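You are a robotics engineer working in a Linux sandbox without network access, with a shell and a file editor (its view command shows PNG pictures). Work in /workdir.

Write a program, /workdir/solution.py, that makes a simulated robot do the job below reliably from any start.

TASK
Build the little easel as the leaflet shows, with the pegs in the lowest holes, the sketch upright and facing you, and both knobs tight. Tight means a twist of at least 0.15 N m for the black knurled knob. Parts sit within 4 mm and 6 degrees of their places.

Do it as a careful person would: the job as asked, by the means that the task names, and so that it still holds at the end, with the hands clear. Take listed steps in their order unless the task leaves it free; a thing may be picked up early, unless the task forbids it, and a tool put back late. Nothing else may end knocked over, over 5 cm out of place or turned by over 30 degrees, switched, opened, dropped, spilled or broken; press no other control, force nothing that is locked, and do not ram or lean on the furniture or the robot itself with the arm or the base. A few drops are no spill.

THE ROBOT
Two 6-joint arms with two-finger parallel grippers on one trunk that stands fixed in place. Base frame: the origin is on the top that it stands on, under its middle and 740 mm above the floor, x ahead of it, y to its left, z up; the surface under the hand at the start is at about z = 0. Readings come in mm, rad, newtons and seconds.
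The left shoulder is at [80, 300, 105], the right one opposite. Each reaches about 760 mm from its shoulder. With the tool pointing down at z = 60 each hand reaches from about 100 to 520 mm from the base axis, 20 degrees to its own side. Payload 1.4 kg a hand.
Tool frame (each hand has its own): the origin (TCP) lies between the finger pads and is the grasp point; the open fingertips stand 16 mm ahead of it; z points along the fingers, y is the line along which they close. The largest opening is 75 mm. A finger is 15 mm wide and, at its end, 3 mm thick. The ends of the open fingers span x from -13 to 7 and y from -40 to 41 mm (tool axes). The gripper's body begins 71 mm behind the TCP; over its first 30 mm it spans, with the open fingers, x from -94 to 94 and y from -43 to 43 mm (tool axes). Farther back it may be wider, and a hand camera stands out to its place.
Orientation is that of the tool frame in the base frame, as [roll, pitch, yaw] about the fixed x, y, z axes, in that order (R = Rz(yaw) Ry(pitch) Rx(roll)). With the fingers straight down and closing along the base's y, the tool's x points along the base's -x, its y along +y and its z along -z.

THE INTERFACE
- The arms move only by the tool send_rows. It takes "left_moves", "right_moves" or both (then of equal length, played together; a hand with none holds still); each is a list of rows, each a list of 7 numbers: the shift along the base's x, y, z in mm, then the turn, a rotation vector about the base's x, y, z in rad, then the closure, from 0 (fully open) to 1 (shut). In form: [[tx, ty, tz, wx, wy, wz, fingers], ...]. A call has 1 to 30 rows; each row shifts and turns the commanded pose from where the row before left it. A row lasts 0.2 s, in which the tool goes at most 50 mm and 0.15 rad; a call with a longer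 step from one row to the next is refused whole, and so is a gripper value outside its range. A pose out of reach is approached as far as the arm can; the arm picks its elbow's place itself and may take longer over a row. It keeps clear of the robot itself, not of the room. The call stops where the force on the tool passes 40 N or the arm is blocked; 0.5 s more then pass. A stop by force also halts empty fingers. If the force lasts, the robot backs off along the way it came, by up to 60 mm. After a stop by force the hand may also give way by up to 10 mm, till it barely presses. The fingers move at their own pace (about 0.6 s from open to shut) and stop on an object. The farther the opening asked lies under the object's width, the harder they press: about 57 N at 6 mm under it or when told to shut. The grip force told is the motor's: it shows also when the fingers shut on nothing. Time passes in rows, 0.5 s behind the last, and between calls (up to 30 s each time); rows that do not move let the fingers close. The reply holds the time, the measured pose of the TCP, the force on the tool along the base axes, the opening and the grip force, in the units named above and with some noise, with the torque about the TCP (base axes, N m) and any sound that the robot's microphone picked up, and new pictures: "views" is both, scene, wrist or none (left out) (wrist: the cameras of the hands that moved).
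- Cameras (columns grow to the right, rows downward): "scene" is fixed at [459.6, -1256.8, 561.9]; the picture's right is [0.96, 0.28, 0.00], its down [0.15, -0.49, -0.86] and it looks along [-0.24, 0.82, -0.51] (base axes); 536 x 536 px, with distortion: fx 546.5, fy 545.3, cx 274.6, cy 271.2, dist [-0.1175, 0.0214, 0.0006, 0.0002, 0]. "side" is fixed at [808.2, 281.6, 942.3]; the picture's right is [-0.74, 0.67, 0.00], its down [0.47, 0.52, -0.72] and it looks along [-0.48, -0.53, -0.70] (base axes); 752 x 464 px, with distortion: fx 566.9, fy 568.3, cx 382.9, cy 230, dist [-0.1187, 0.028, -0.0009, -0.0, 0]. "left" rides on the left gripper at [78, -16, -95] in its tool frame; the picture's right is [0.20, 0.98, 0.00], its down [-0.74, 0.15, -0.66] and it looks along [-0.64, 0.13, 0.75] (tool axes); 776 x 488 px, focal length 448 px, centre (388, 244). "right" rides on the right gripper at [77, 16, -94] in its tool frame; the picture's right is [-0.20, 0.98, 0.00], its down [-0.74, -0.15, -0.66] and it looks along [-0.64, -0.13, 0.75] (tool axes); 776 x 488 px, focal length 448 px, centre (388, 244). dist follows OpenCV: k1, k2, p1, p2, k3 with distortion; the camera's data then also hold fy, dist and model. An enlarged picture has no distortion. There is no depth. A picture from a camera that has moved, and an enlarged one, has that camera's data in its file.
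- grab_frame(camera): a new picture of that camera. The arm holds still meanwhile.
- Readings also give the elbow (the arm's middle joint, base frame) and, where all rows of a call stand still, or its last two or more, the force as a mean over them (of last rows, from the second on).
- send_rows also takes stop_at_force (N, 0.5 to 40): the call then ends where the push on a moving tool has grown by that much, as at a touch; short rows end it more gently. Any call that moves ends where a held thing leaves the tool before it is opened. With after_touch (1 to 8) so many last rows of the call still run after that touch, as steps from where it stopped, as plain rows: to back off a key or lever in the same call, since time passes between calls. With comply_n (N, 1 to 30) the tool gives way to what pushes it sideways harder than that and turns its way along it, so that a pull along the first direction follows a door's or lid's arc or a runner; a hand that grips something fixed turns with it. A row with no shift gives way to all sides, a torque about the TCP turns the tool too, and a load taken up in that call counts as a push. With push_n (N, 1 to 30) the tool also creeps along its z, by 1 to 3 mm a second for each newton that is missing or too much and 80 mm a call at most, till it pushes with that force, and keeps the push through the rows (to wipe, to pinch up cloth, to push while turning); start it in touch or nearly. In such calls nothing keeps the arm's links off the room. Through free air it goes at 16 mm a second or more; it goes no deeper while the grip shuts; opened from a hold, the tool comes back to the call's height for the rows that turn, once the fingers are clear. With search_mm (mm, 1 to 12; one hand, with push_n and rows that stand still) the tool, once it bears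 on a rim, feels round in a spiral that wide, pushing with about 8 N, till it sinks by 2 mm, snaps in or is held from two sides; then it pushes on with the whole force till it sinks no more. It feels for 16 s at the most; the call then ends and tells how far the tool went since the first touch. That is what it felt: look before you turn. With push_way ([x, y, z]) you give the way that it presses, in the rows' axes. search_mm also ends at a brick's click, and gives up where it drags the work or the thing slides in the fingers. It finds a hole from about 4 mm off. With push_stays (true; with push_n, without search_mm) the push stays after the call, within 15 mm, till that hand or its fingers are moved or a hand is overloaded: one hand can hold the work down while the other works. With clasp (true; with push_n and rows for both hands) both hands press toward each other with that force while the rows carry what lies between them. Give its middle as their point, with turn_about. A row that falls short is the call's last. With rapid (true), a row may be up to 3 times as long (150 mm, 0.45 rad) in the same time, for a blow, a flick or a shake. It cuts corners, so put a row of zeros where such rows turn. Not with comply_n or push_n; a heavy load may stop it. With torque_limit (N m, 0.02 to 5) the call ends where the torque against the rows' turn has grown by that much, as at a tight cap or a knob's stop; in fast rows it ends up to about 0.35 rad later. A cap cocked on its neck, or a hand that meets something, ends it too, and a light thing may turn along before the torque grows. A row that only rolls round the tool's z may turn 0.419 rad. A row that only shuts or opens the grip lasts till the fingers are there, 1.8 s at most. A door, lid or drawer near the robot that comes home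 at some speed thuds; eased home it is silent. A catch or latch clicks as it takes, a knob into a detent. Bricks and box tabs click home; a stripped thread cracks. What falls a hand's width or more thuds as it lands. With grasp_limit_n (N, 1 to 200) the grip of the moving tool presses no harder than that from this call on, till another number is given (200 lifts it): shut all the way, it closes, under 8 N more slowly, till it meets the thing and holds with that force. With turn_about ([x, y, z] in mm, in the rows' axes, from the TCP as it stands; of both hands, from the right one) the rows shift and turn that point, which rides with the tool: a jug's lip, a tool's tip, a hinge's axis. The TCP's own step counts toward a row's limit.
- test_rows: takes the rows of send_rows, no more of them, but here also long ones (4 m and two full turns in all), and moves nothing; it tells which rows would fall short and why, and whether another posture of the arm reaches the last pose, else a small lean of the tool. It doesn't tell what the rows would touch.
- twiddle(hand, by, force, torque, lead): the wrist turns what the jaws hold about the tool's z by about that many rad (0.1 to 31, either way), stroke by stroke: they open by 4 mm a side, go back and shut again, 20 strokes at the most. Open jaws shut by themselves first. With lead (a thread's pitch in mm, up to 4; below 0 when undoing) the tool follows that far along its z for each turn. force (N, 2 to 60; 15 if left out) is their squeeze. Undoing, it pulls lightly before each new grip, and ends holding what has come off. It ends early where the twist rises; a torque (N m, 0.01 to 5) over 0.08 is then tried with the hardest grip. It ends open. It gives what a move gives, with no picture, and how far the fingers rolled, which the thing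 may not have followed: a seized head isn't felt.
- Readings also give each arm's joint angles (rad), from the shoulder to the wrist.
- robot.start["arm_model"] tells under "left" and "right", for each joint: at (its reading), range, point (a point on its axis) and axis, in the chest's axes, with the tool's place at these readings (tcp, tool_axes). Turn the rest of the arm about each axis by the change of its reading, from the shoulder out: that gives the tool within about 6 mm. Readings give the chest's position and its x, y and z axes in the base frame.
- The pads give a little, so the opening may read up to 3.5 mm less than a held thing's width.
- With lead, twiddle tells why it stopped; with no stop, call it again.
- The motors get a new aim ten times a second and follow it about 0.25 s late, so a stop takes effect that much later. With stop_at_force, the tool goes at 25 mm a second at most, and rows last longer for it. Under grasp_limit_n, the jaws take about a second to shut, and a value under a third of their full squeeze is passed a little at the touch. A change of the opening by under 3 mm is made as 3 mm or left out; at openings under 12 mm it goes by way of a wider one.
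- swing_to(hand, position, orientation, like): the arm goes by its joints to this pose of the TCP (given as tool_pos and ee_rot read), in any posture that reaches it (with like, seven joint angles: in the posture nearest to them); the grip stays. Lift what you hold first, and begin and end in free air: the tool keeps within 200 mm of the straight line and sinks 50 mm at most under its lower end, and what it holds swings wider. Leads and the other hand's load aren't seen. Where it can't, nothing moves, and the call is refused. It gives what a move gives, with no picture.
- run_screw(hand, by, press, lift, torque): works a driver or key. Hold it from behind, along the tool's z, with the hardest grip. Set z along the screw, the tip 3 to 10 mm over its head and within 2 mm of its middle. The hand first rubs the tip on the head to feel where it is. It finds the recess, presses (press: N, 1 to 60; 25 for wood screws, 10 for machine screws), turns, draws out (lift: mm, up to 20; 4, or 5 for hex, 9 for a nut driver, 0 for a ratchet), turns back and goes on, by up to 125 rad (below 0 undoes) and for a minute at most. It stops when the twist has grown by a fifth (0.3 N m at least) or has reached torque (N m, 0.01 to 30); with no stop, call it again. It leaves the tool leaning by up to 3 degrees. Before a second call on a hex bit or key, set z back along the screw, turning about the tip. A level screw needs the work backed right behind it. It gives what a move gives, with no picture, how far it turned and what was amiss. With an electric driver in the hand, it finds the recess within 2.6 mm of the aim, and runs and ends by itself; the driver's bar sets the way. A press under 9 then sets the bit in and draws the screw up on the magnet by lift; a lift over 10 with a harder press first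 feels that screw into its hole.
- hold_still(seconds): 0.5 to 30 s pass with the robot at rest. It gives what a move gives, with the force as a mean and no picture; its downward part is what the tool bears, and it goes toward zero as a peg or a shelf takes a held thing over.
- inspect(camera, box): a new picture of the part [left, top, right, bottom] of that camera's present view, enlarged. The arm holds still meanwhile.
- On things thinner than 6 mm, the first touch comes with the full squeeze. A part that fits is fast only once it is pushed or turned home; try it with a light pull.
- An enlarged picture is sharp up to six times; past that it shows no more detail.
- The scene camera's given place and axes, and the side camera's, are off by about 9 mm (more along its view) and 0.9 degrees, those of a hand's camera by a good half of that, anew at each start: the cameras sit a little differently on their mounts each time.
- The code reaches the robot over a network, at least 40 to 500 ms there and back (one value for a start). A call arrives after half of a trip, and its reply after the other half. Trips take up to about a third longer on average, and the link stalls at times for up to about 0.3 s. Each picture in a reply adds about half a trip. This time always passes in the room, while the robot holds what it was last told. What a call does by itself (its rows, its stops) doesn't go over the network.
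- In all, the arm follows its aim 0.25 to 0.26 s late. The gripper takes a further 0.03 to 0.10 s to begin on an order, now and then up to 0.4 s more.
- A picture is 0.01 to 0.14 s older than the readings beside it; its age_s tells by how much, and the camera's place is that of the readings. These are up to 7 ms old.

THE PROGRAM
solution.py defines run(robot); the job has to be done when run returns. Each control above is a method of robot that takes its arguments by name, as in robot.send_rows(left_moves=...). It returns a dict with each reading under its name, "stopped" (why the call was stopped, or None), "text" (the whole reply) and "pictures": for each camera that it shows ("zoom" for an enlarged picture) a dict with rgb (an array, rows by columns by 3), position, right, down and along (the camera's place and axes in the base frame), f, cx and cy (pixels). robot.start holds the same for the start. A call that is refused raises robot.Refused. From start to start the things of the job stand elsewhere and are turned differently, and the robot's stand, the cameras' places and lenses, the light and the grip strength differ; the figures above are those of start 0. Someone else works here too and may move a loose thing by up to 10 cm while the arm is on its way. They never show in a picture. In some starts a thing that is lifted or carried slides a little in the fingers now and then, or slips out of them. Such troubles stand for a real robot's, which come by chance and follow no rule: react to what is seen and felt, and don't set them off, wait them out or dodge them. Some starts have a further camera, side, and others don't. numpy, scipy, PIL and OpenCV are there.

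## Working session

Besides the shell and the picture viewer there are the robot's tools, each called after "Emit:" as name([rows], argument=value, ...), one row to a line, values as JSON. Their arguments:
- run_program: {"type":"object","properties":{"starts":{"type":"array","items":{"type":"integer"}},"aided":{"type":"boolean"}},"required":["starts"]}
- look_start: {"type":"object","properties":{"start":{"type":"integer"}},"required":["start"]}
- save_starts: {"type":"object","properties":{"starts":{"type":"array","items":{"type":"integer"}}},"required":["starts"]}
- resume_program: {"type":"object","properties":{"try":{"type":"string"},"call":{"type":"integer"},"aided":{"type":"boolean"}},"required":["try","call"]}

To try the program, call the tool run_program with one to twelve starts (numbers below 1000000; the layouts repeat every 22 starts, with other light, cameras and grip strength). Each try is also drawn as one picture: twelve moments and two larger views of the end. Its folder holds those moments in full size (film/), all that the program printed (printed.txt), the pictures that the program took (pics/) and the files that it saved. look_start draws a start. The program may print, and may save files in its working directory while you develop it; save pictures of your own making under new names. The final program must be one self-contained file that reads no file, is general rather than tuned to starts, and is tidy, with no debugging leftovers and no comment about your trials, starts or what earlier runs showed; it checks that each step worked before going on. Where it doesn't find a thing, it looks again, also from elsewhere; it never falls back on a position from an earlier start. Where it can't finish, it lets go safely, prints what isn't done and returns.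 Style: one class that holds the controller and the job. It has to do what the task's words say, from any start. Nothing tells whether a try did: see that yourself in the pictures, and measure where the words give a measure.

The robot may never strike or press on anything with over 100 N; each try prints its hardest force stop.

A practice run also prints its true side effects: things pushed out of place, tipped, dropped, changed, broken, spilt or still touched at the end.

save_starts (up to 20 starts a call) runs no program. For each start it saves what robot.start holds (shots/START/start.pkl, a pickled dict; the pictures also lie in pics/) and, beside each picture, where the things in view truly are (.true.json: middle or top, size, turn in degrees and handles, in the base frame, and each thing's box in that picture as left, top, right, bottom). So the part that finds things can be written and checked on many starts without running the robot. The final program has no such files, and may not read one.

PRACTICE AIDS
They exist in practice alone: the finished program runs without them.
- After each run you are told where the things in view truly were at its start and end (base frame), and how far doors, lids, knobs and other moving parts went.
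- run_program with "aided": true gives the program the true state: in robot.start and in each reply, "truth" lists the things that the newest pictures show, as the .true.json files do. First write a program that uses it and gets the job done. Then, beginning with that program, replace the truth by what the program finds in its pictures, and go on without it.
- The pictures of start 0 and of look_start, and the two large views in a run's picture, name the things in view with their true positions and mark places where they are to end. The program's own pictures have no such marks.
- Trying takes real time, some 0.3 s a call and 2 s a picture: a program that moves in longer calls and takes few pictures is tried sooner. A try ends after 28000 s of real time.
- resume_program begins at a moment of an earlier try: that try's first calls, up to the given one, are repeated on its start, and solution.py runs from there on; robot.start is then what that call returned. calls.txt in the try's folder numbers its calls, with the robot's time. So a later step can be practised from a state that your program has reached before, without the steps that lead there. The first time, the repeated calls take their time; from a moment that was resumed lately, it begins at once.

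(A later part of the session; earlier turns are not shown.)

```bash
cd /workdir && cat geo.py arm.py
```

```text
import cv2
import numpy as np
from scipy.spatial import ConvexHull
from scipy.spatial.transform import Rotation

X, Y, Z = np.eye(3)


# ---------------------------------------------------------------- rigid motions (4 x 4, mm)

def unit(v):
    return np.asarray(v, float) / np.linalg.norm(v)


def cross(a, b):
    return a[..., [1, 2, 0]] * b[..., [2, 0, 1]] - a[..., [2, 0, 1]] * b[..., [1, 2, 0]]


def rot(vector):
    return cv2.Rodrigues(np.array(vector, float))[0]


def rotvec(R):
    return Rotation.from_matrix(R[:3, :3]).as_rotvec()


def frame(p=(0, 0, 0), R=None):
    T = np.eye(4)
    T[:3, 3] = p
    if R is not None:
        T[:3, :3] = R
    return T


def shift(x=0.0, y=0.0, z=0.0):
    return frame((x, y, z))


def turn(axis, degrees):
    return frame(R=rot(np.asarray(axis, float) * np.radians(degrees)))


def flat(x, y, yaw):
    return shift(x, y) @ turn(Z, yaw)


def about(point, T):
    """The motion T, made about this point instead of the origin."""
    return frame(point) @ T @ frame(-np.array(point, float))


def inv(T):
    return frame(-T[:3, :3].T @ T[:3, 3], T[:3, :3].T)


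def apply(T, points):
    return np.asarray(points, float) @ T[:3, :3].T + T[:3, 3]


def twist(d):
    return frame(d[:3], rot(d[3:]))


def untwist(T):
    return np.r_[T[:3, 3], rotvec(T)]


def adjoint(T):
    """Carries a small change of pose (shift, turn) from the frame T into the frame in which T is given."""
    R = T[:3, :3]
    return np.block([[R, np.cross(np.eye(3), T[:3, 3]) @ R], [0 * R, R]])


def between(A, B, share):
    return A @ twist(share * untwist(inv(A) @ B))


def heading(T):
    return np.degrees(np.arctan2(T[1, 0], T[0, 0]))


def wrap(degrees, period=360.0):
    return (degrees + period / 2) % period - period / 2


def gap(A, B):
    """Distance in mm and angle in degrees between two poses."""
    return np.linalg.norm(A[:3, 3] - B[:3, 3]), np.degrees(np.linalg.norm(rotvec(inv(A) @ B)))


def spread(mm, degrees):
    """Standard deviations of a pose along and about its own axes."""
    return np.r_[np.broadcast_to(mm, 3), np.radians(np.broadcast_to(degrees, 3))]


# ---------------------------------------------------------------- shapes
# A shape is a dict of "edges" (rows: end, end, the two faces' normals, the darker side or zeros),
# "rods" (base, axis, radius, length), "solids" (convex, rows: normal and distance) and its plain "body".

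def shape(*pieces):
    whole = {key: [item for piece in pieces for item in piece.get(key, [])] for key in ("edges", "rods", "solids")}
    return whole | {"body": pieces[0].get("body", {"rods": [], "solids": []} | pieces[0])}


def placed(model, T):
    R = T[:3, :3]
    return {"edges": [np.r_[apply(T, edge[:2]), edge[2:] @ R.T] for edge in map(np.array, model["edges"])],
            "rods": [(apply(T, base), R @ axis, *size) for base, axis, *size in model["rods"]],
            "solids": moved(model["solids"], T)}


def prism(outline, axis, low, high):
    """A convex outline, given in the two other axes, drawn out along an axis."""
    way = np.eye(3)[axis]
    ring = np.insert(np.array(outline, float), axis, 0.0, axis=1)
    after = np.roll(ring, -1, axis=0)
    normals = np.array([unit(cross(b - a, way)) for a, b in zip(ring, after)])
    normals *= np.sign(normals[0] @ (ring[0] - ring.mean(0)))
    edges = []
    for a, b, n, before in zip(ring, after, normals, np.roll(normals, 1, axis=0)):
        edges += [(a + low * way, b + low * way, n, -way, 0 * n), (a + high * way, b + high * way, n, way, 0 * n),
                  (a + low * way, a + high * way, n, before, 0 * n)]
    planes = [[*n, n @ a] for a, n in zip(ring, normals)] + [[*way, high], [*-way, -low]]
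    return {"edges": edges, "solids": [np.array(planes)]}


def rectangle(u0, u1, v0, v1):
    return [(u0, v0), (u1, v0), (u1, v1), (u0, v1)]


def circle(u, v, radius, corners=12):
    angles = np.arange(corners) * 2 * np.pi / corners
    radius *= 1 + (np.pi / corners) ** 2 / 3
    return list(zip(u + radius * np.cos(angles), v + radius * np.sin(angles)))


def box(x0, x1, y0, y1, z0, z1):
    return prism(rectangle(x0, x1, y0, y1), 2, z0, z1)


def opening(outline, axis, level, facing, dark=1.0, skip=()):
    """The rim of a hole in the face that lies at this level and looks along or against the axis."""
    normal = np.eye(3)[axis] * facing
    ring = np.insert(np.array(outline, float), axis, level, axis=1)
    edges = []
    for i, (a, b) in enumerate(zip(ring, np.roll(ring, -1, axis=0))):
        inward = unit(cross(b - a, normal))
        if i not in skip:
            edges.append((a, b, normal, normal, dark * inward * np.sign(inward @ (ring.mean(0) - a))))
    return {"edges": edges}


def rod(u, v, radius, low, high, ends=(True, True)):
    """A cylinder along z."""
    body = prism(circle(u, v, radius, 16), 2, low, high)
    rims = [e for i, e in enumerate(body["edges"]) if i % 3 < 2 and ends[i % 3]]
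    return {"edges": rims, "solids": body["solids"], "rods": [(np.array([u, v, low]), Z, radius, high - low)]}


def corners(x0, x1, y0, y1, z0, z1):
    return np.array([[x, y, z] for x in (x0, x1) for y in (y0, y1) for z in (z0, z1)], float)


def hull(points):
    planes = ConvexHull(points).equations
    return np.unique(np.c_[planes[:, :-1], -planes[:, -1]].round(5), axis=0)


def skin(corners, spacing):
    """Points spread over the surface of the corners' convex hull."""
    points = []
    for triangle in corners[ConvexHull(corners).simplices]:
        count = int(np.ptp(triangle, axis=0).max() / spacing * 3) + 1
        i, j = np.triu_indices(count + 1)
        points.append(np.c_[i, j - i, count - j] / count @ triangle)
    points = np.concatenate(points)
    return np.r_[corners, points[np.unique(np.round(points / spacing), axis=0, return_index=True)[1]]]


def wire(model, spacing=8.0):
    """Points along a shape's edges."""
    lines = [edge[:2] for edge in model["edges"]] + [(a, a + axis * length) for a, axis, _, length in model["rods"]]
    points = np.concatenate([np.linspace(a, b, int(np.linalg.norm(b - a) / spacing) + 2) for a, b in lines])
    return points[np.unique(np.round(points / 3), axis=0, return_index=True)[1]]


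def moved(solids, T):
    return [np.c_[s[:, :3] @ T[:3, :3].T, s[:, 3] + s[:, :3] @ T[:3, :3].T @ T[:3, 3]] for s in solids]


# ---------------------------------------------------------------- pictures

def camera_pose(picture):
    axes = np.array([picture["right"], picture["down"], picture["along"]], float).T
    return frame(picture["position"], Rotation.from_matrix(axes).as_matrix())


def make_view(picture):
    """An undistorted picture with its lens and the channels in which edges are sought."""
    rgb = np.ascontiguousarray(picture["rgb"])
    f, centre = picture["f"], np.array([picture["cx"], picture["cy"]], float) - 0.5
    if picture.get("dist") is not None and np.any(picture["dist"]):
        given = np.array([[f, 0, centre[0]], [0, picture.get("fy", f), centre[1]], [0, 0, 1]])
        wanted = np.array([[f, 0, centre[0]], [0, f, centre[1]], [0, 0, 1]])
        rgb = cv2.undistort(rgb, given, np.array(picture["dist"], float), None, wanted)
    soft = cv2.GaussianBlur(rgb.astype(np.float32), (0, 0), 0.7)
    red, green, blue = np.moveaxis(np.sqrt(soft / np.percentile(soft[::4, ::4, 1], 90) + 0.05), 2, 0)
    channels = np.dstack([(red + green + blue) / 3, 1.2 * (red - blue)]).astype(np.float32)
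    grain = np.median(np.linalg.norm(channels[::3, 2:] - channels[::3, :-2], axis=2)) / 2
    return {"rgb": rgb, "channels": channels, "grain": 0.005 + 1.5 * grain, "f": f, "centre": centre,
            "pose": camera_pose(picture)}


def pixels(view, points):
    """Where points, given in the camera's frame, show in its picture."""
    return points[..., :2] / np.maximum(points[..., 2:], 1.0) * view["f"] + view["centre"]


def in_picture(view, uv, margin=0):
    height, width = view["rgb"].shape[:2]
    return (uv >= margin).all(-1) & (uv[..., 0] < width - 1 - margin) & (uv[..., 1] < height - 1 - margin)


def behind(points, eye, solids, inset):
    """Which points lie behind one of the convex solids, seen from the eye."""
    covered = np.zeros(len(points), bool)
    for planes in solids:
        room = planes[:, 3] - inset - planes[:, :3] @ eye
        rate = (points - eye) @ planes[:, :3].T
        at = room / np.where(np.abs(rate) < 1e-9, 1e-9, rate)
        covered |= np.where(rate < 0, at, 0).max(1) < np.where(rate >= 0, at, 1).min(1).clip(None, 1)
    return covered


def visible_pieces(view, model, T, others=(), size=12.0):
    """Short pieces of the model's edges that the picture should show: middle, half span, darker side."""
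    eye = inv(T)[:3, 3]
    edges = np.array(model["edges"]).reshape(-1, 5, 3)
    sight = eye - (edges[:, 0] + edges[:, 1]) / 2
    sight /= np.linalg.norm(sight, axis=1)[:, None]
    edges = list(edges[np.maximum((sight * edges[:, 2]).sum(1), (sight * edges[:, 3]).sum(1)) > 0.08])
    for base, axis, radius, length in model["rods"]:
        out = eye - base - axis * ((eye - base) @ axis)
        ratio = min(radius / np.linalg.norm(out), 1.0)
        for side in (-1, 1):
            a = base + radius * (ratio * unit(out) + side * np.sqrt(1 - ratio ** 2) * cross(axis, unit(out)))
            edges.append(np.array([a, a + axis * length, 0 * a, 0 * a, 0 * a]))
    if not edges:
        return np.zeros((3, 0, 3))
    edges = np.array(edges)
    ends = pixels(view, apply(T, edges[:, :2]))
    lengths = np.linalg.norm(ends[:, 0] - ends[:, 1], axis=1)
    counts = np.where(lengths < 1.5, 0, np.clip(np.round(lengths / size), 1, 60)).astype(int)
    index = np.repeat(np.arange(len(edges)), counts)
    share = (np.arange(len(index)) - np.repeat(np.cumsum(counts) - counts, counts) + 0.5) / counts[index]
    span = (edges[:, 1] - edges[:, 0])[index]
    middle = edges[index, 0] + span * share[:, None]
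    seen = apply(T, middle)
    uv = pixels(view, seen)
    keep = (seen[:, 2] > 15) & in_picture(view, uv, 3) & ~behind(middle, eye, model["solids"], 0.5)
    keep[keep] = ~behind(seen[keep], np.zeros(3), others, -0.7)
    return middle[keep], (span / counts[index, None] / 2)[keep], edges[index, 4][keep]


def edge_profiles(view, T, pieces, reach):
    """How much of an edge there is across each piece, and how the piece moves across itself with the pose."""
    middle, half, dark = pieces
    seen = apply(T, middle)
    uv = pixels(view, seen)
    along = (pixels(view, apply(T, middle + half)) - pixels(view, apply(T, middle - half))) / 2
    normal = along[:, ::-1] * [1, -1] / np.linalg.norm(along, axis=1)[:, None]
    steps = np.arange(-reach - 1, reach + 2)
    grid = (uv[:, None, None] + along[:, None, None] * np.linspace(-0.7, 0.7, 5)[None, :, None, None]
            + normal[:, None, None] * steps[None, None, :, None]).astype(np.float32)
    samples = cv2.remap(view["channels"], grid.reshape(-1, len(steps), 2), None, cv2.INTER_LINEAR,
                        borderMode=cv2.BORDER_REPLICATE).reshape(len(uv), 5, len(steps), 2).mean(1)
    slope = (samples[:, 2:] - samples[:, :-2]) / 2
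    strength = np.linalg.norm(slope, axis=2)
    darker = np.sign(((pixels(view, apply(T, middle + dark * 0.1)) - uv) * normal).sum(1).round(6))
    strength[slope[:, :, 0] * darker[:, None] > 0] *= 0.25
    pull = view["f"] / seen[:, 2:] * np.c_[normal, -(normal * seen[:, :2]).sum(1) / seen[:, 2]] @ T[:3, :3]
    return strength, np.c_[pull, cross(middle, pull)]


def edge_peaks(view, strength, most=8):
    """Offsets in pixels and weights (0 to 1) of the clearest edges in each profile."""
    left, mid, right = strength[:, :-2], strength[:, 1:-1], strength[:, 2:]
    height = np.where((mid > left) & (mid >= right), mid, 0.0)
    order = np.argsort(-height, axis=1)[:, :most]
    left, mid, right, height = (np.take_along_axis(a, order, 1) for a in (left, mid, right, height))
    fine = np.clip(0.5 * (left - right) / np.minimum(left - 2 * mid + right, -1e-9), -0.5, 0.5)
    weight = height ** 4 / (height ** 4 + view["grain"] ** 4) * (0.5 + 0.5 * height / (height + 0.04))
    return order + 1 + fine - (strength.shape[1] - 1) / 2, weight


def align(offsets, weights, J, root, start, tolerance, rounds):
    """Pulls many guesses of a pose's change (in units of root) onto the nearest edges; gives them with scores."""
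    A = J @ root
    outer = (A[:, :, None] * A[:, None, :]).reshape(len(A), -1)
    guesses = start
    for width in np.geomspace(tolerance[0], tolerance[1], rounds):
        miss = offsets[None] - (guesses @ A.T)[:, :, None]
        like = weights[None] * np.exp(-0.5 * (miss / width) ** 2)
        total = like.sum(2) + 0.1
        trust = like.sum(2) / total * (like * weights[None]).sum(2) / total / (3 * width ** 2)
        aim = (like * offsets[None]).sum(2) / (like.sum(2) + 1e-12)
        H = (trust @ outer).reshape(-1, A.shape[1], A.shape[1]) + np.eye(A.shape[1])
        guesses = np.linalg.solve(H, ((trust * aim) @ A)[:, :, None])[:, :, 0]
    like = (weights[None] * np.exp(-0.5 * ((offsets[None] - (guesses @ A.T)[:, :, None]) / 1.2) ** 2)).max(2)
    return guesses, like, trust


def search(view, model, T, others, root, change, random):
    """The likeliest change of the pose T within the doubt (root of its covariance), sought around the given one."""
    pose = T @ twist(change)
    pieces = visible_pieces(view, model, pose, others, 18.0)
    if len(pieces[0]) < 5:
        return change
    sway = np.linalg.norm(edge_profiles(view, pose, pieces, 1)[1] @ root, axis=1)
    reach = int(np.clip(3.3 * np.percentile(sway, 90), 6, 90))
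    strength, J = edge_profiles(view, pose, pieces, reach)
    offsets, weights = edge_peaks(view, strength)
    width, A = max(reach / 14, 1.5), J @ root
    cells = np.arange(-reach, reach + 1)
    table = (weights[:, :, None] * np.exp(-0.5 * ((offsets[:, :, None] - cells) / width) ** 2)).max(1)
    here = np.linalg.solve(root, change)
    guesses = np.r_[[here], random.normal(size=(3000, 6)) * random.uniform(0.3, 1.5, (3000, 1))]
    if change.any():
        loose = np.linalg.cholesky(np.linalg.inv(A.T @ A / (3 * len(A) * width ** 2) + np.eye(6)))
        guesses[1:] = here + 1.5 * guesses[1:] @ loose.T
    for jitter in (0.35, 0.15, 0.0):
        at = np.clip(np.round((guesses - here) @ A.T).astype(int) + reach, 0, 2 * reach)
        guesses = guesses[np.argsort(0.4 * (guesses ** 2).sum(1) - table[np.arange(len(A)), at].sum(1))[:50]]
        if jitter:
            guesses = np.r_[guesses, np.repeat(guesses, 25, axis=0) + jitter * random.normal(size=(1250, 6))]
    guesses, like, _ = align(offsets + (J @ change)[:, None], weights, J, root, np.r_[guesses, [here]], (width, 1.0), 7)
    best = root @ guesses[np.argmax(like.sum(1) - 0.4 * (guesses ** 2).sum(1))]
    return untwist(inv(T) @ pose @ twist(best - change))


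def fit(view, model, T, doubt, others=()):
    """The model's pose in the camera's frame, from a guess and its doubt (deviations or a covariance).

    Gives the pose, what the picture alone tells about it (the inverse of a covariance), the share
    of the expected edges that were found, and how many pieces were expected."""
    cover = np.diag(doubt ** 2) if np.ndim(doubt) == 1 else doubt
    root = np.linalg.cholesky(cover + 1e-12 * np.eye(6))
    random = np.random.default_rng(0)
    change = np.zeros(6)
    for _ in range(2):
        change = search(view, model, T, others, root, change, random)
    for widths in ((2.5, 1.0), (1.2, 0.7)):
        pose = T @ twist(change)
        pieces = visible_pieces(view, model, pose, others)
        if len(pieces[0]) < 5:
            return {"pose": T, "share": 0.0, "pieces": 0, "odds": 0.0}
        strength, J = edge_profiles(view, pose, pieces, 7)
        offsets, weights = edge_peaks(view, strength, 3)
        start = np.linalg.solve(root, change)[None]
        guesses, like, trust = align(offsets + (J @ change)[:, None], weights, J, root, start, widths, 5)
        change = untwist(inv(T) @ pose @ twist(root @ guesses[0] - change))
    return {"pose": T @ twist(change), "info": (J.T * trust[0]) @ J, "pull": np.linalg.solve(root.T, guesses[0]),
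            "share": float((like[0] > 0.25).mean()), "pieces": len(J), "odds": float(np.linalg.norm(guesses[0]))}


def tints(rgb):
    """Each pixel's warmth and lightness, counted from the table's, which is the bluest thing in view."""
    logs = np.log(cv2.GaussianBlur(rgb.astype(np.float32), (0, 0), 1.0) + 6)
    tint = np.dstack([logs[..., 0] - logs[..., 2], logs.mean(2)])
    lit = tint[::3, ::3][rgb[::3, ::3].max(2) > 25]
    return tint - np.median(lit[lit[:, 0] < np.percentile(lit[:, 0], 5) + 0.12], axis=0)


def likeness(tint, bounds):
    """From -1 to 1, how well each tint keeps within the bounds."""
    warmth, lightness = np.moveaxis(tint, 2, 0)
    return np.min([(warmth - bounds[0]) / 0.06, (bounds[1] - warmth) / 0.06,
                   (lightness - bounds[2]) / 0.15, (bounds[3] - lightness) / 0.15], axis=0).clip(-1, 1)


def footprints(inside, around, places, outline, headings, cell):
    """How well a convex outline fits at these cells of two maps, at its best heading, and that heading."""
    sides, reach = hull(outline), int(np.linalg.norm(outline, axis=1).max() / cell) + 5
    spots = np.random.default_rng(0).uniform(-reach * cell, reach * cell, (6000, 2))
    beyond = (spots @ sides[:, :2].T - sides[:, 2]).max(1)
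    probes = spots[(beyond < -2) & (beyond > -40)][:70], spots[(beyond > 3) & (beyond < 12)][:110]
    maps, stride = [np.pad(values, reach).ravel() for values in (inside, around)], [inside.shape[1] + 2 * reach, 1]
    index = (places + reach) @ stride
    scores = [sum(values[index[:, None] + np.round(points @ turn(Z, -degrees)[:2, :2] / cell).astype(int) @ stride].mean(1) / 2
                  for values, points in zip(maps, probes)) for degrees in headings]
    return np.max(scores, axis=0), headings[np.argmax(scores, axis=0)]
from geo import *

# ---------------------------------------------------------------- the right arm, which does the whole job

STAND = np.array([60.0, -300.0, 0.0])
LINKS = np.array([[0, 0, 0], [20, 0, 105], [0, 0, 264], [-60, 0, 245], [0, 0, 73.9], [0, 0, 0]])
AXES = [2, 1, 1, 1, 0, 2]
REACH = np.array([44, 0, 167.0])
LIMITS = np.array([[-2.0, -1.536, 0.45, -1.536, -1.536, -2.059], [2.0, 2.059, 3.054, 1.536, 1.536, 2.059]])
FLEX = np.radians([0, 0.04, 0.06, 0.55, 0.4, 0.4])
PLAY = np.radians([0.25, 0.22, 0.25, 0.3, 0.3, 0.35])
GIVE = 1 / np.array([350, 350, 350, 35, 35, 35])
MOUNT = twist([77.8, 16.1, -95.3, -0.5154, -0.6321, 1.6896])


def spin(axis, angles):
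    """Turns about x, y or z (0, 1, 2) by an array of angles in rad."""
    T = np.tile(np.eye(4), np.shape(angles) + (1, 1))
    i, j = (axis + 1) % 3, (axis + 2) % 3
    T[..., i, i] = T[..., j, j] = np.cos(angles)
    T[..., j, i] = np.sin(angles)
    T[..., i, j] = -np.sin(angles)
    return T


def chain(q):
    """The frames of the six links and of the tool, for one or many sets of joint angles."""
    T, frames = frame(STAND), []
    for i, (link, axis) in enumerate(zip(LINKS, AXES)):
        T = T @ frame(link) @ spin(axis, q[..., i])
        frames.append(T)
    return np.stack(frames + [T @ frame(REACH)], axis=-3)


def joints(T):
    """The joint angles for one or many poses of the tool; a pose out of reach gives a straight elbow."""
    wrist = T[..., :3, 3] - T[..., :3, :3] @ REACH - STAND
    pan = np.arctan2(wrist[..., 1], wrist[..., 0])
    R = spin(2, -pan) @ T
    pitch = np.arctan2(R[..., 0, 2], R[..., 2, 2]) % (2 * np.pi)
    out = np.hypot(wrist[..., 0], wrist[..., 1]) - LINKS[1, 0] - LINKS[4, 2] * np.sin(pitch)
    up = wrist[..., 2] - LINKS[1, 2] - LINKS[4, 2] * np.cos(pitch)
    upper, fore = np.linalg.norm(LINKS[2:4], axis=1)
    bend = np.arccos(np.clip((out ** 2 + up ** 2 - upper ** 2 - fore ** 2) / (2 * upper * fore), -1, 1))
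    shoulder = np.arctan2(out, up) - np.arctan2(fore * np.sin(bend), upper + fore * np.cos(bend))
    elbow = bend - np.arctan2(LINKS[3, 0], LINKS[3, 2])
    return np.stack([pan, shoulder, elbow, pitch - shoulder - elbow, -np.arcsin(np.clip(R[..., 1, 2], -1, 1)),
                     np.arctan2(R[..., 1, 0], R[..., 1, 1])], axis=-1)


def burden(q):
    """The torque in N m that the arm's own weight puts on each joint, roughly."""
    F = chain(q)
    at = F[:, :3, 3]
    masses = [((at[1] + at[2]) / 2, 1.2, 2), ((at[2] + at[3]) / 2, 0.9, 3), ((at[3] + at[4]) / 2, 0.45, 4),
              (apply(F[5], [0, 0, 36]), 0.35, 5), (apply(F[6], [-38, 0, -85]), 0.7, 6)]
    axes = F[np.arange(6), :3, AXES]
    return sum(np.where(np.arange(6) < count, (cross(place - at[:6], -Z) * axes).sum(1), 0) * kg * 0.00981
               for place, kg, count in masses)


def pressing(T, point, way, depth):
    """The aim that makes the soft arm, with its tool at T, push a point of the room straight along a way."""
    q = joints(T)
    F = chain(q)[:6]
    lever = cross(F[np.arange(6), :3, AXES], point - F[:, :3, 3]) @ way
    return chain(q + depth * GIVE * lever / (GIVE @ lever ** 2))[6]


def overlooking(pan, side):
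    """A pose from which the hand's camera overlooks the table, by the base's angle and the side that the wrist takes."""
    return chain(np.radians([pan, -10, 83, 80, -49 * side, 92 * side]))[6]


def arm_pieces():
    """Convex pieces of the arm: the link that carries each, the way it goes as the fingers open, planes, points."""
    tip = np.r_[corners(-7, 4.5, 0, 3.3, 16, 16), corners(-31, 5, 0, 8, -11, -11)]
    root = np.r_[corners(-31, 5, 0, 8, -11, -11), corners(-62, 5, 1, 22, -45, -45), corners(-93, 5, 3, 22, -55, -71)]
    camera = apply(MOUNT, corners(-12, 12, -12, 12, -27, -1))
    stalk = np.r_[corners(-12, -12, -7, 7, -116, -101), apply(MOUNT, corners(-7, 7, -7, 7, -21, -7))]
    pieces = [(6, 0, camera, 10), (6, 0, stalk, 11), (6, 0, corners(-94, 10, -43, 43, -101, -71), 14),
              (6, 0, corners(-77, -11, -33, 33, -200, -101), 22), (3, 0, corners(-76, 34, -36, 36, -36, 106), 24),
              (2, 0, corners(-85, -5, -32, 32, 0, 235), 30), (1, 0, corners(-38, 38, -42, 42, 0, 305), 38)]
    pieces += [(6, side, part * [1, side, 1], pitch) for part, pitch in ((tip, 6), (root, 11)) for side in (1, -1)]
    return [(link, side, hull(part), skin(np.unique(part, axis=0), pitch)) for link, side, part, pitch in pieces]


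def finger_outline(width):
    """The outline of the two fingers as the hand's camera sees it, in the tool's frame."""
    edges = []
    for side in (1, -1):
        points = [[4.5, 0, 16], [-6.8, 0, 16], [-52.7, 2.6, -35], [4.5, 3.3, 16], [4.7, 8, -11.3], [5, 21.9, -45]]
        tip, heel, slope, outer, kink, root = (points + Y * width / 2) * [1, side, 1]
        edges += [(heel, slope, X, X, side * Y), (outer, kink, X, X, -side * Y), (kink, root, X, X, -side * Y),
                  (tip, outer, X, X, -Z)]
    return shape({"edges": edges})


ARM = arm_pieces()
SURVEY = [(35, 1), (-12, 1), (15, -1), (-25, -1), (-63, -1)]
ROBOT = [corners(-50, 50, -50, 50, 0, 900), corners(0, 500, 250, 350, 0, 450)]
```

```bash
cd /workdir && cat things.py
```

```text
from collections import namedtuple
from arm import *

# ---------------------------------------------------------------- the kit
# Each part has its origin under its middle or between its holes, x to the easel's front and z up;
# a brace has it under its tall side, and a peg at its tip, with z toward its head.

POSTS = (-60, 60)


def bar(x0, x1, half, height, hole):
    holes = [opening(hole(y), 2, z, facing) for y in POSTS for z, facing in ((height, 1), (0, -1))]
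    return shape(box(x0, x1, -half, half, 0, height), *holes)


def front(body):
    return body | {"edges": [edge for edge in body["edges"] if max(edge[2][0], edge[3][0]) > 0.5]}


def square(half):
    return lambda y: rectangle(-half, half, y - half, y + half)


SHAPES = {
    "plinth": shape(box(-70, 83, -100, 100, 2, 28), opening(rectangle(37.8, 74, -76, 76), 2, 28, 1, 0),
                    *[opening(square(9.2)(y), 2, 28, 1, skip=(3,)) for y in POSTS],
                    *[opening(rectangle(-60.5, -9.2, y - 4.3, y + 4.3), 2, 28, 1, skip=(1,)) for y in POSTS]),
    "trough": shape(prism([(-17, -72), (-14, -75), (14, -75), (17, -72), (17, 72), (14, 75), (-14, 75), (-17, 72)],
                          2, 0, 16)),
    "upright": shape(box(-9, 9, -9, 9, 0, 210), rod(0, 0, 3, 210, 231.5, (False, False)), rod(0, 0, 2.2, 231.5, 234, (False, True)),
                     *[opening(circle(0, z, 4.15, 8), 0, 9 * f, f) for z in (65.5, 110.5, 155.5) for f in (1, -1)]),
    "brace": shape(prism([(0, 0), (0, 46), (-14, 46), (-50, 14), (-50, 0)], 1, -4, 4)),
    "peg": shape(rod(0, 0, 2.55, 0, 1.7, (True, False)), rod(0, 0, 4, 1.7, 30.9, (False, False)),
                 rod(0, 0, 9, 30.9, 53.5, (True, False)), rod(0, 0, 7.45, 53.5, 55, (False, True))),
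    "ledge": shape(bar(-16, 35, 95, 24, square(9.6)), opening(rectangle(15.5, 22.5, -66, 66), 2, 24, 1)),
    "sketch": shape(box(-3, 3, -65, 65, 0, 100)),
    "clamp": bar(-16, 32, 85, 20, square(10)),
    "rail": bar(-13, 13, 85, 14, lambda y: circle(0, y, 4.2, 8)),
    "knob": shape(rod(0, 0, 14.8, 4.1, 16), rod(0, 0, 6.8, 0, 4.1, (True, False)), opening(circle(0, 0, 3.1, 8), 2, 16, 1)),
    "holder": shape(box(-15, 95, -85, 85, 0, 20)),
    "leaflet": shape(front(prism([(96.5, 0), (-55, 265), (-96.5, 0)], 1, -210, 210))),
}
WIRES = {name: wire(model) for name, model in SHAPES.items()}
STOWED = {"sketch": shift(0, 0, 6), "brace 1": shift(85, -65, 8), "brace 2": shift(85, -20, 8),
          "peg 1": shift(65, 22, 3), "peg 2": shift(65, 66, 3)}
LYING = shift(117, 0, 9) @ turn(Y, -90)
PARTS = ["holder", "plinth", "leaflet", "ledge", "clamp", "rail", "upright 1", "upright 2", "trough", "knob 1", "knob 2",
         *STOWED]
# Warmth and lightness, each from and to, counted from the table's.
TINTS = dict.fromkeys(SHAPES, (0.55, 3, -0.35, 3)) | {
    "clamp": (0.5, 3, -3, 0.25), "peg": (0.5, 3, -3, 3), "trough": (0.1, 0.55, -0.35, 3), "knob": (0.1, 0.6, -3, -0.05),
    "holder": (0.22, 0.75, -0.3, 3), "leaflet": (0.2, 3, -0.2, 3), "table": (-3, 0.17, -3, 3)}
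TABLE = (-425, 320)  # from the wall to the front edge, along the holder's x
WALL = corners(TABLE[0] - 200, TABLE[0], -1500, 900, 0, 900)
UNSEEN = shift(300, 0, -5000)
SEEN = 0.55  # the share of a thing's edges that a picture has to show


def kind(name):
    return name.split()[0]


def room_doubt(name, T, mm, degrees):
    """The covariance of a part's pose T, from deviations along the room's axes and about the part's middle."""
    A = adjoint(inv(T) @ frame(apply(T, WIRES[kind(name)]).mean(0))) * spread(mm, degrees)
    return A @ A.T


def grasp(point, down, across, lean):
    """The tool's pose on a part. A lean above 0 lifts the camera, one below 0 lowers it."""
    z = rot(np.radians(lean) * across) @ down
    return frame(point, np.c_[cross(across, z), across, z])


def tipped(point, down, across, lean):
    """A grasp that has the fingertips' deepest corner level with this point, and their middle over it."""
    return grasp(point - down * 5.7 * abs(np.sin(np.radians(lean))), down, across, lean) @ shift(1, 0, -16)


def alike(name):
    """The turns that do not change a part's shape."""
    count = {"trough": 2, "upright": 2, "rail": 2, "peg": 24, "knob": 24}.get(kind(name), 1)
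    return np.array([turn(Z, 360 * i / count) for i in range(count)])


WAYS = (1, -1)
WIDTHS = {"plinth": 35.7, "trough": 34, "upright": 18, "brace": 8, "peg": 18, "ledge": 51, "sketch": 6, "clamp": 48,
          "rail": 26, "knob": 30}
# Grasps as (cost, the tool's pose on the part).
GRASPS = {
    "trough": [(abs(y) / 30 + abs(lean) / 30, tipped((0, y, 9), -Z, X, lean)) for y in (0, -20, 20) for lean in (0, -10, 10, -20)],
    "upright": [((z - 50) / 40 + abs(lean + 30) / 25, tipped(z * Z + 5.5 * down, down, cross(down, Z), lean))
                for z in (50, 65, 80, 100) for down in (X, Y) for lean in (-36, -30, -24, -16, -8, 0)],
    "brace": [(abs(x + 17) / 10 + abs(z - 16) / 10, tipped((x, 0, z), -Z, way * Y, lean))
              for x in (-13, -17, -21) for z in (16, 20) for way in WAYS for lean in range(-56, 30, 4)],
    "peg": [(abs(lean) / 60, tipped((0, lean / 14, 36), -Z, X, lean))
            for lean in (-45, -40, -35, -25, -15, 0, 15, 25, 35, 40, 45)],
    "sketch": [(abs(y) / 60 + abs(lean) / 90, tipped((0, y, 74), -Z, way * X, lean))
               for y in range(-45, 46, 15) for way in WAYS for lean in range(-50, 31, 10)],
    "knob": [(abs(lean + 39) / 10, tipped((0, lean / 14, 5), -Z, X, lean)) for lean in (-39, -33, -27)],
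}
for name, x, z in (("ledge", 9.5, 5), ("clamp", 8, 4), ("rail", 0, 3)):
    GRASPS[name] = [(abs(y) / 25 + abs(lean) / 40, tipped((x, y, z), -Z, way * X, lean))
                    for y in (0, -10, 10, -20, 20) for way in WAYS for lean in range(-45, 15, 5)]
GRASPS["ledge"] += [(y / 20 - 3, tipped((9.5, way * y, z), -Z, way * X, lean))
                    for y in (76, 80, 84) for z in (3, 6) for way in WAYS for lean in (-44, -47, -50)]
TWISTS = [tipped((0, lean / 14, 5), -Z, X, lean) for lean in (-36, -42, -48, -55, -62)]
# Grasps by which the growing easel is slid over the table: the width held, the spare opening, the grasps.
HANDLES = {
    "plinth": (35.7, 4.5, [(abs(lean + 10) / 20, tipped((-28, side * 82.2, 21), -Z, way * Y, lean))
                           for side in WAYS for way in WAYS for lean in (0, -10, -20)]),
    "upright": (18, 14, [(z / 40 + abs(lean - 25) / 25, tipped(z * Z + 8 * down, down, cross(Z, down), lean))
                         for z in (75, 85, 100) for down in (Y, -Y) for lean in (12, 20, 28, 34)]),
}
# Pushes that swivel the finished easel clockwise: the point, the way, and the point about which it then turns.
SHOVES = [((83, -82, 14), -X, (6, 88, 0)), ((66, 100, 14), -Y, (-114, 0, 0)),
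          ((-70, 82, 14), X, (6, -88, 0)), ((-54, -100, 14), Y, (126, 0, 0))]
SEATS = {"trough": shift(55.7, 0, 23), "ledge": shift(z=78), "sketch": shift(19, 0, 87), "clamp": shift(z=178),
         "rail": shift(z=214.5)}
for number, y in enumerate(POSTS, 1):
    SEATS |= {f"upright {number}": shift(0, y, 4), f"brace {number}": shift(-9.5, y, 16),
              f"peg {number}": shift(-21, y, 69.5) @ turn(Y, 90), f"knob {number}": shift(0, y, 235)}
HOSTS = dict.fromkeys(SEATS, "plinth") | {"peg 1": "upright 1", "peg 2": "upright 2", "sketch": "ledge",
                                          "knob 1": "rail", "knob 2": "rail"}
BARS = {"ledge": (12, 0.4), "clamp": (10, 0.7), "rail": (7, 0.8)}  # their holes' middle height and play
# How far, in mm and degrees, a touch may shift a part in its seat.
LOOSENESS = {"upright": (0.7, 2), "ledge": ([3, 3, 4], 2), "clamp": ([7, 7, 4], 2), "rail": ([8, 8, 1], [1, 2, 2]),
             "sketch": ([0.7, 2, 3], [1, 4, 1]), "knob": ([1, 1, 0.5], 1)}
THREAD = 6.5  # how far a knob goes down from where it first rests on its stud, by 1 mm a turn
ORDER = ["trough", "upright 1", "upright 2", "brace 1", "brace 2", "peg 1", "peg 2", "ledge", "sketch", "clamp", "rail",
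         "knob 2", "knob 1"]
KNOBS = ORDER[-2:]
# The parts that are fitted with the easel's front at one angle to the arm.
STAGES = [(ORDER[:1], 0), (ORDER[1:5], -66), (ORDER[5:], -108)]

# A part goes in with one corner ahead, slides till that corner bears, and then is set straight.
# entry: its height over the seat at the first touch; clear: how much higher it has to come in;
# corner: the leading one; tilt: about x and y; dip: how far the corner then sinks; slide: from where to where;
# stroke: how far it is pushed between two looks; rise: how much later a second hole meets its post;
# sides: the signs of x that may lead.
Lead = namedtuple("Lead", "entry clear corner tilt dip slide stroke rise sides", defaults=(0, WAYS))
LEADS = {"trough": Lead(5, 0, (17, 75), (1.2, 6), 3, (-2, 2), 10),
         "upright": Lead(24, 0, (9, 9), (4, 4), 1.3, (-1.8, 2), 20, 0, (1,)),
         "brace": Lead(12, 0, (0, 4), (8, 1.5), 1.2, (-2.2, 1.5), 12, 0, (1,)),
         "peg": Lead(30, 0, (2, 2), (3, 3), 0.8, (-1, 1.2), 13),
         "ledge": Lead(136, 24, (9, 69), (4, 4), 1.3, (1.8, -6), 45, 8.4),
         "sketch": Lead(15, 0, (3, 65), (1.5, 8), 0.9, (-1.8, 1.8), 10, 0, (1,)),
         "clamp": Lead(36, 24, (9, 69), (4, 4), 1.3, (1.5, -6), 20, 8.4),
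         "rail": Lead(24, 0, (2, 62), (2.5, 5), 0.5, (1, -5), 20, 5.2),
         "knob": Lead(3, 0, (2, 2), (0, 0), 1, (-1.5, 1.5), 6)}


def depth_of(lead):
    """How far a part is led in before it is pushed home."""
    return min(lead.entry, lead.rise + min(8, lead.stroke / 2))


def lead_in(name, sides):
    """How a part finds its way in: poses seen from its seat, each with how far it is pressed on, and at which point."""
    lead = LEADS[kind(name)]
    (start, end), steps = lead.slide, []
    corner = np.r_[np.multiply(sides, lead.corner), 0]
    for level, point in ((0, corner), (lead.rise, corner * [1, -1, 1]))[:1 + (lead.rise > 0)]:
        touch = -level - lead.dip
        steps += [(start, 4 - level, 1, 0, point), (start, touch, 1, 0, point), (start, touch, 1, 2, point),
                  (end, touch, 1, 2.5, point), (end, touch - 1.5, 1, 2, point)]
    deep = depth_of(lead)
    steps += [(end / 2, 1 - deep, 0, 1.5, point), (0, -deep, 0, 1.5 * (deep == lead.entry), point)]
    tilt = np.radians([-sides[1] * lead.tilt[0], sides[0] * lead.tilt[1], 0])
    return [(shift(*np.multiply(sides, aside), lead.entry + height) @ about(corner, frame(R=rot(share * tilt))), depth, point)
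            for aside, height, share, depth, point in steps]
```

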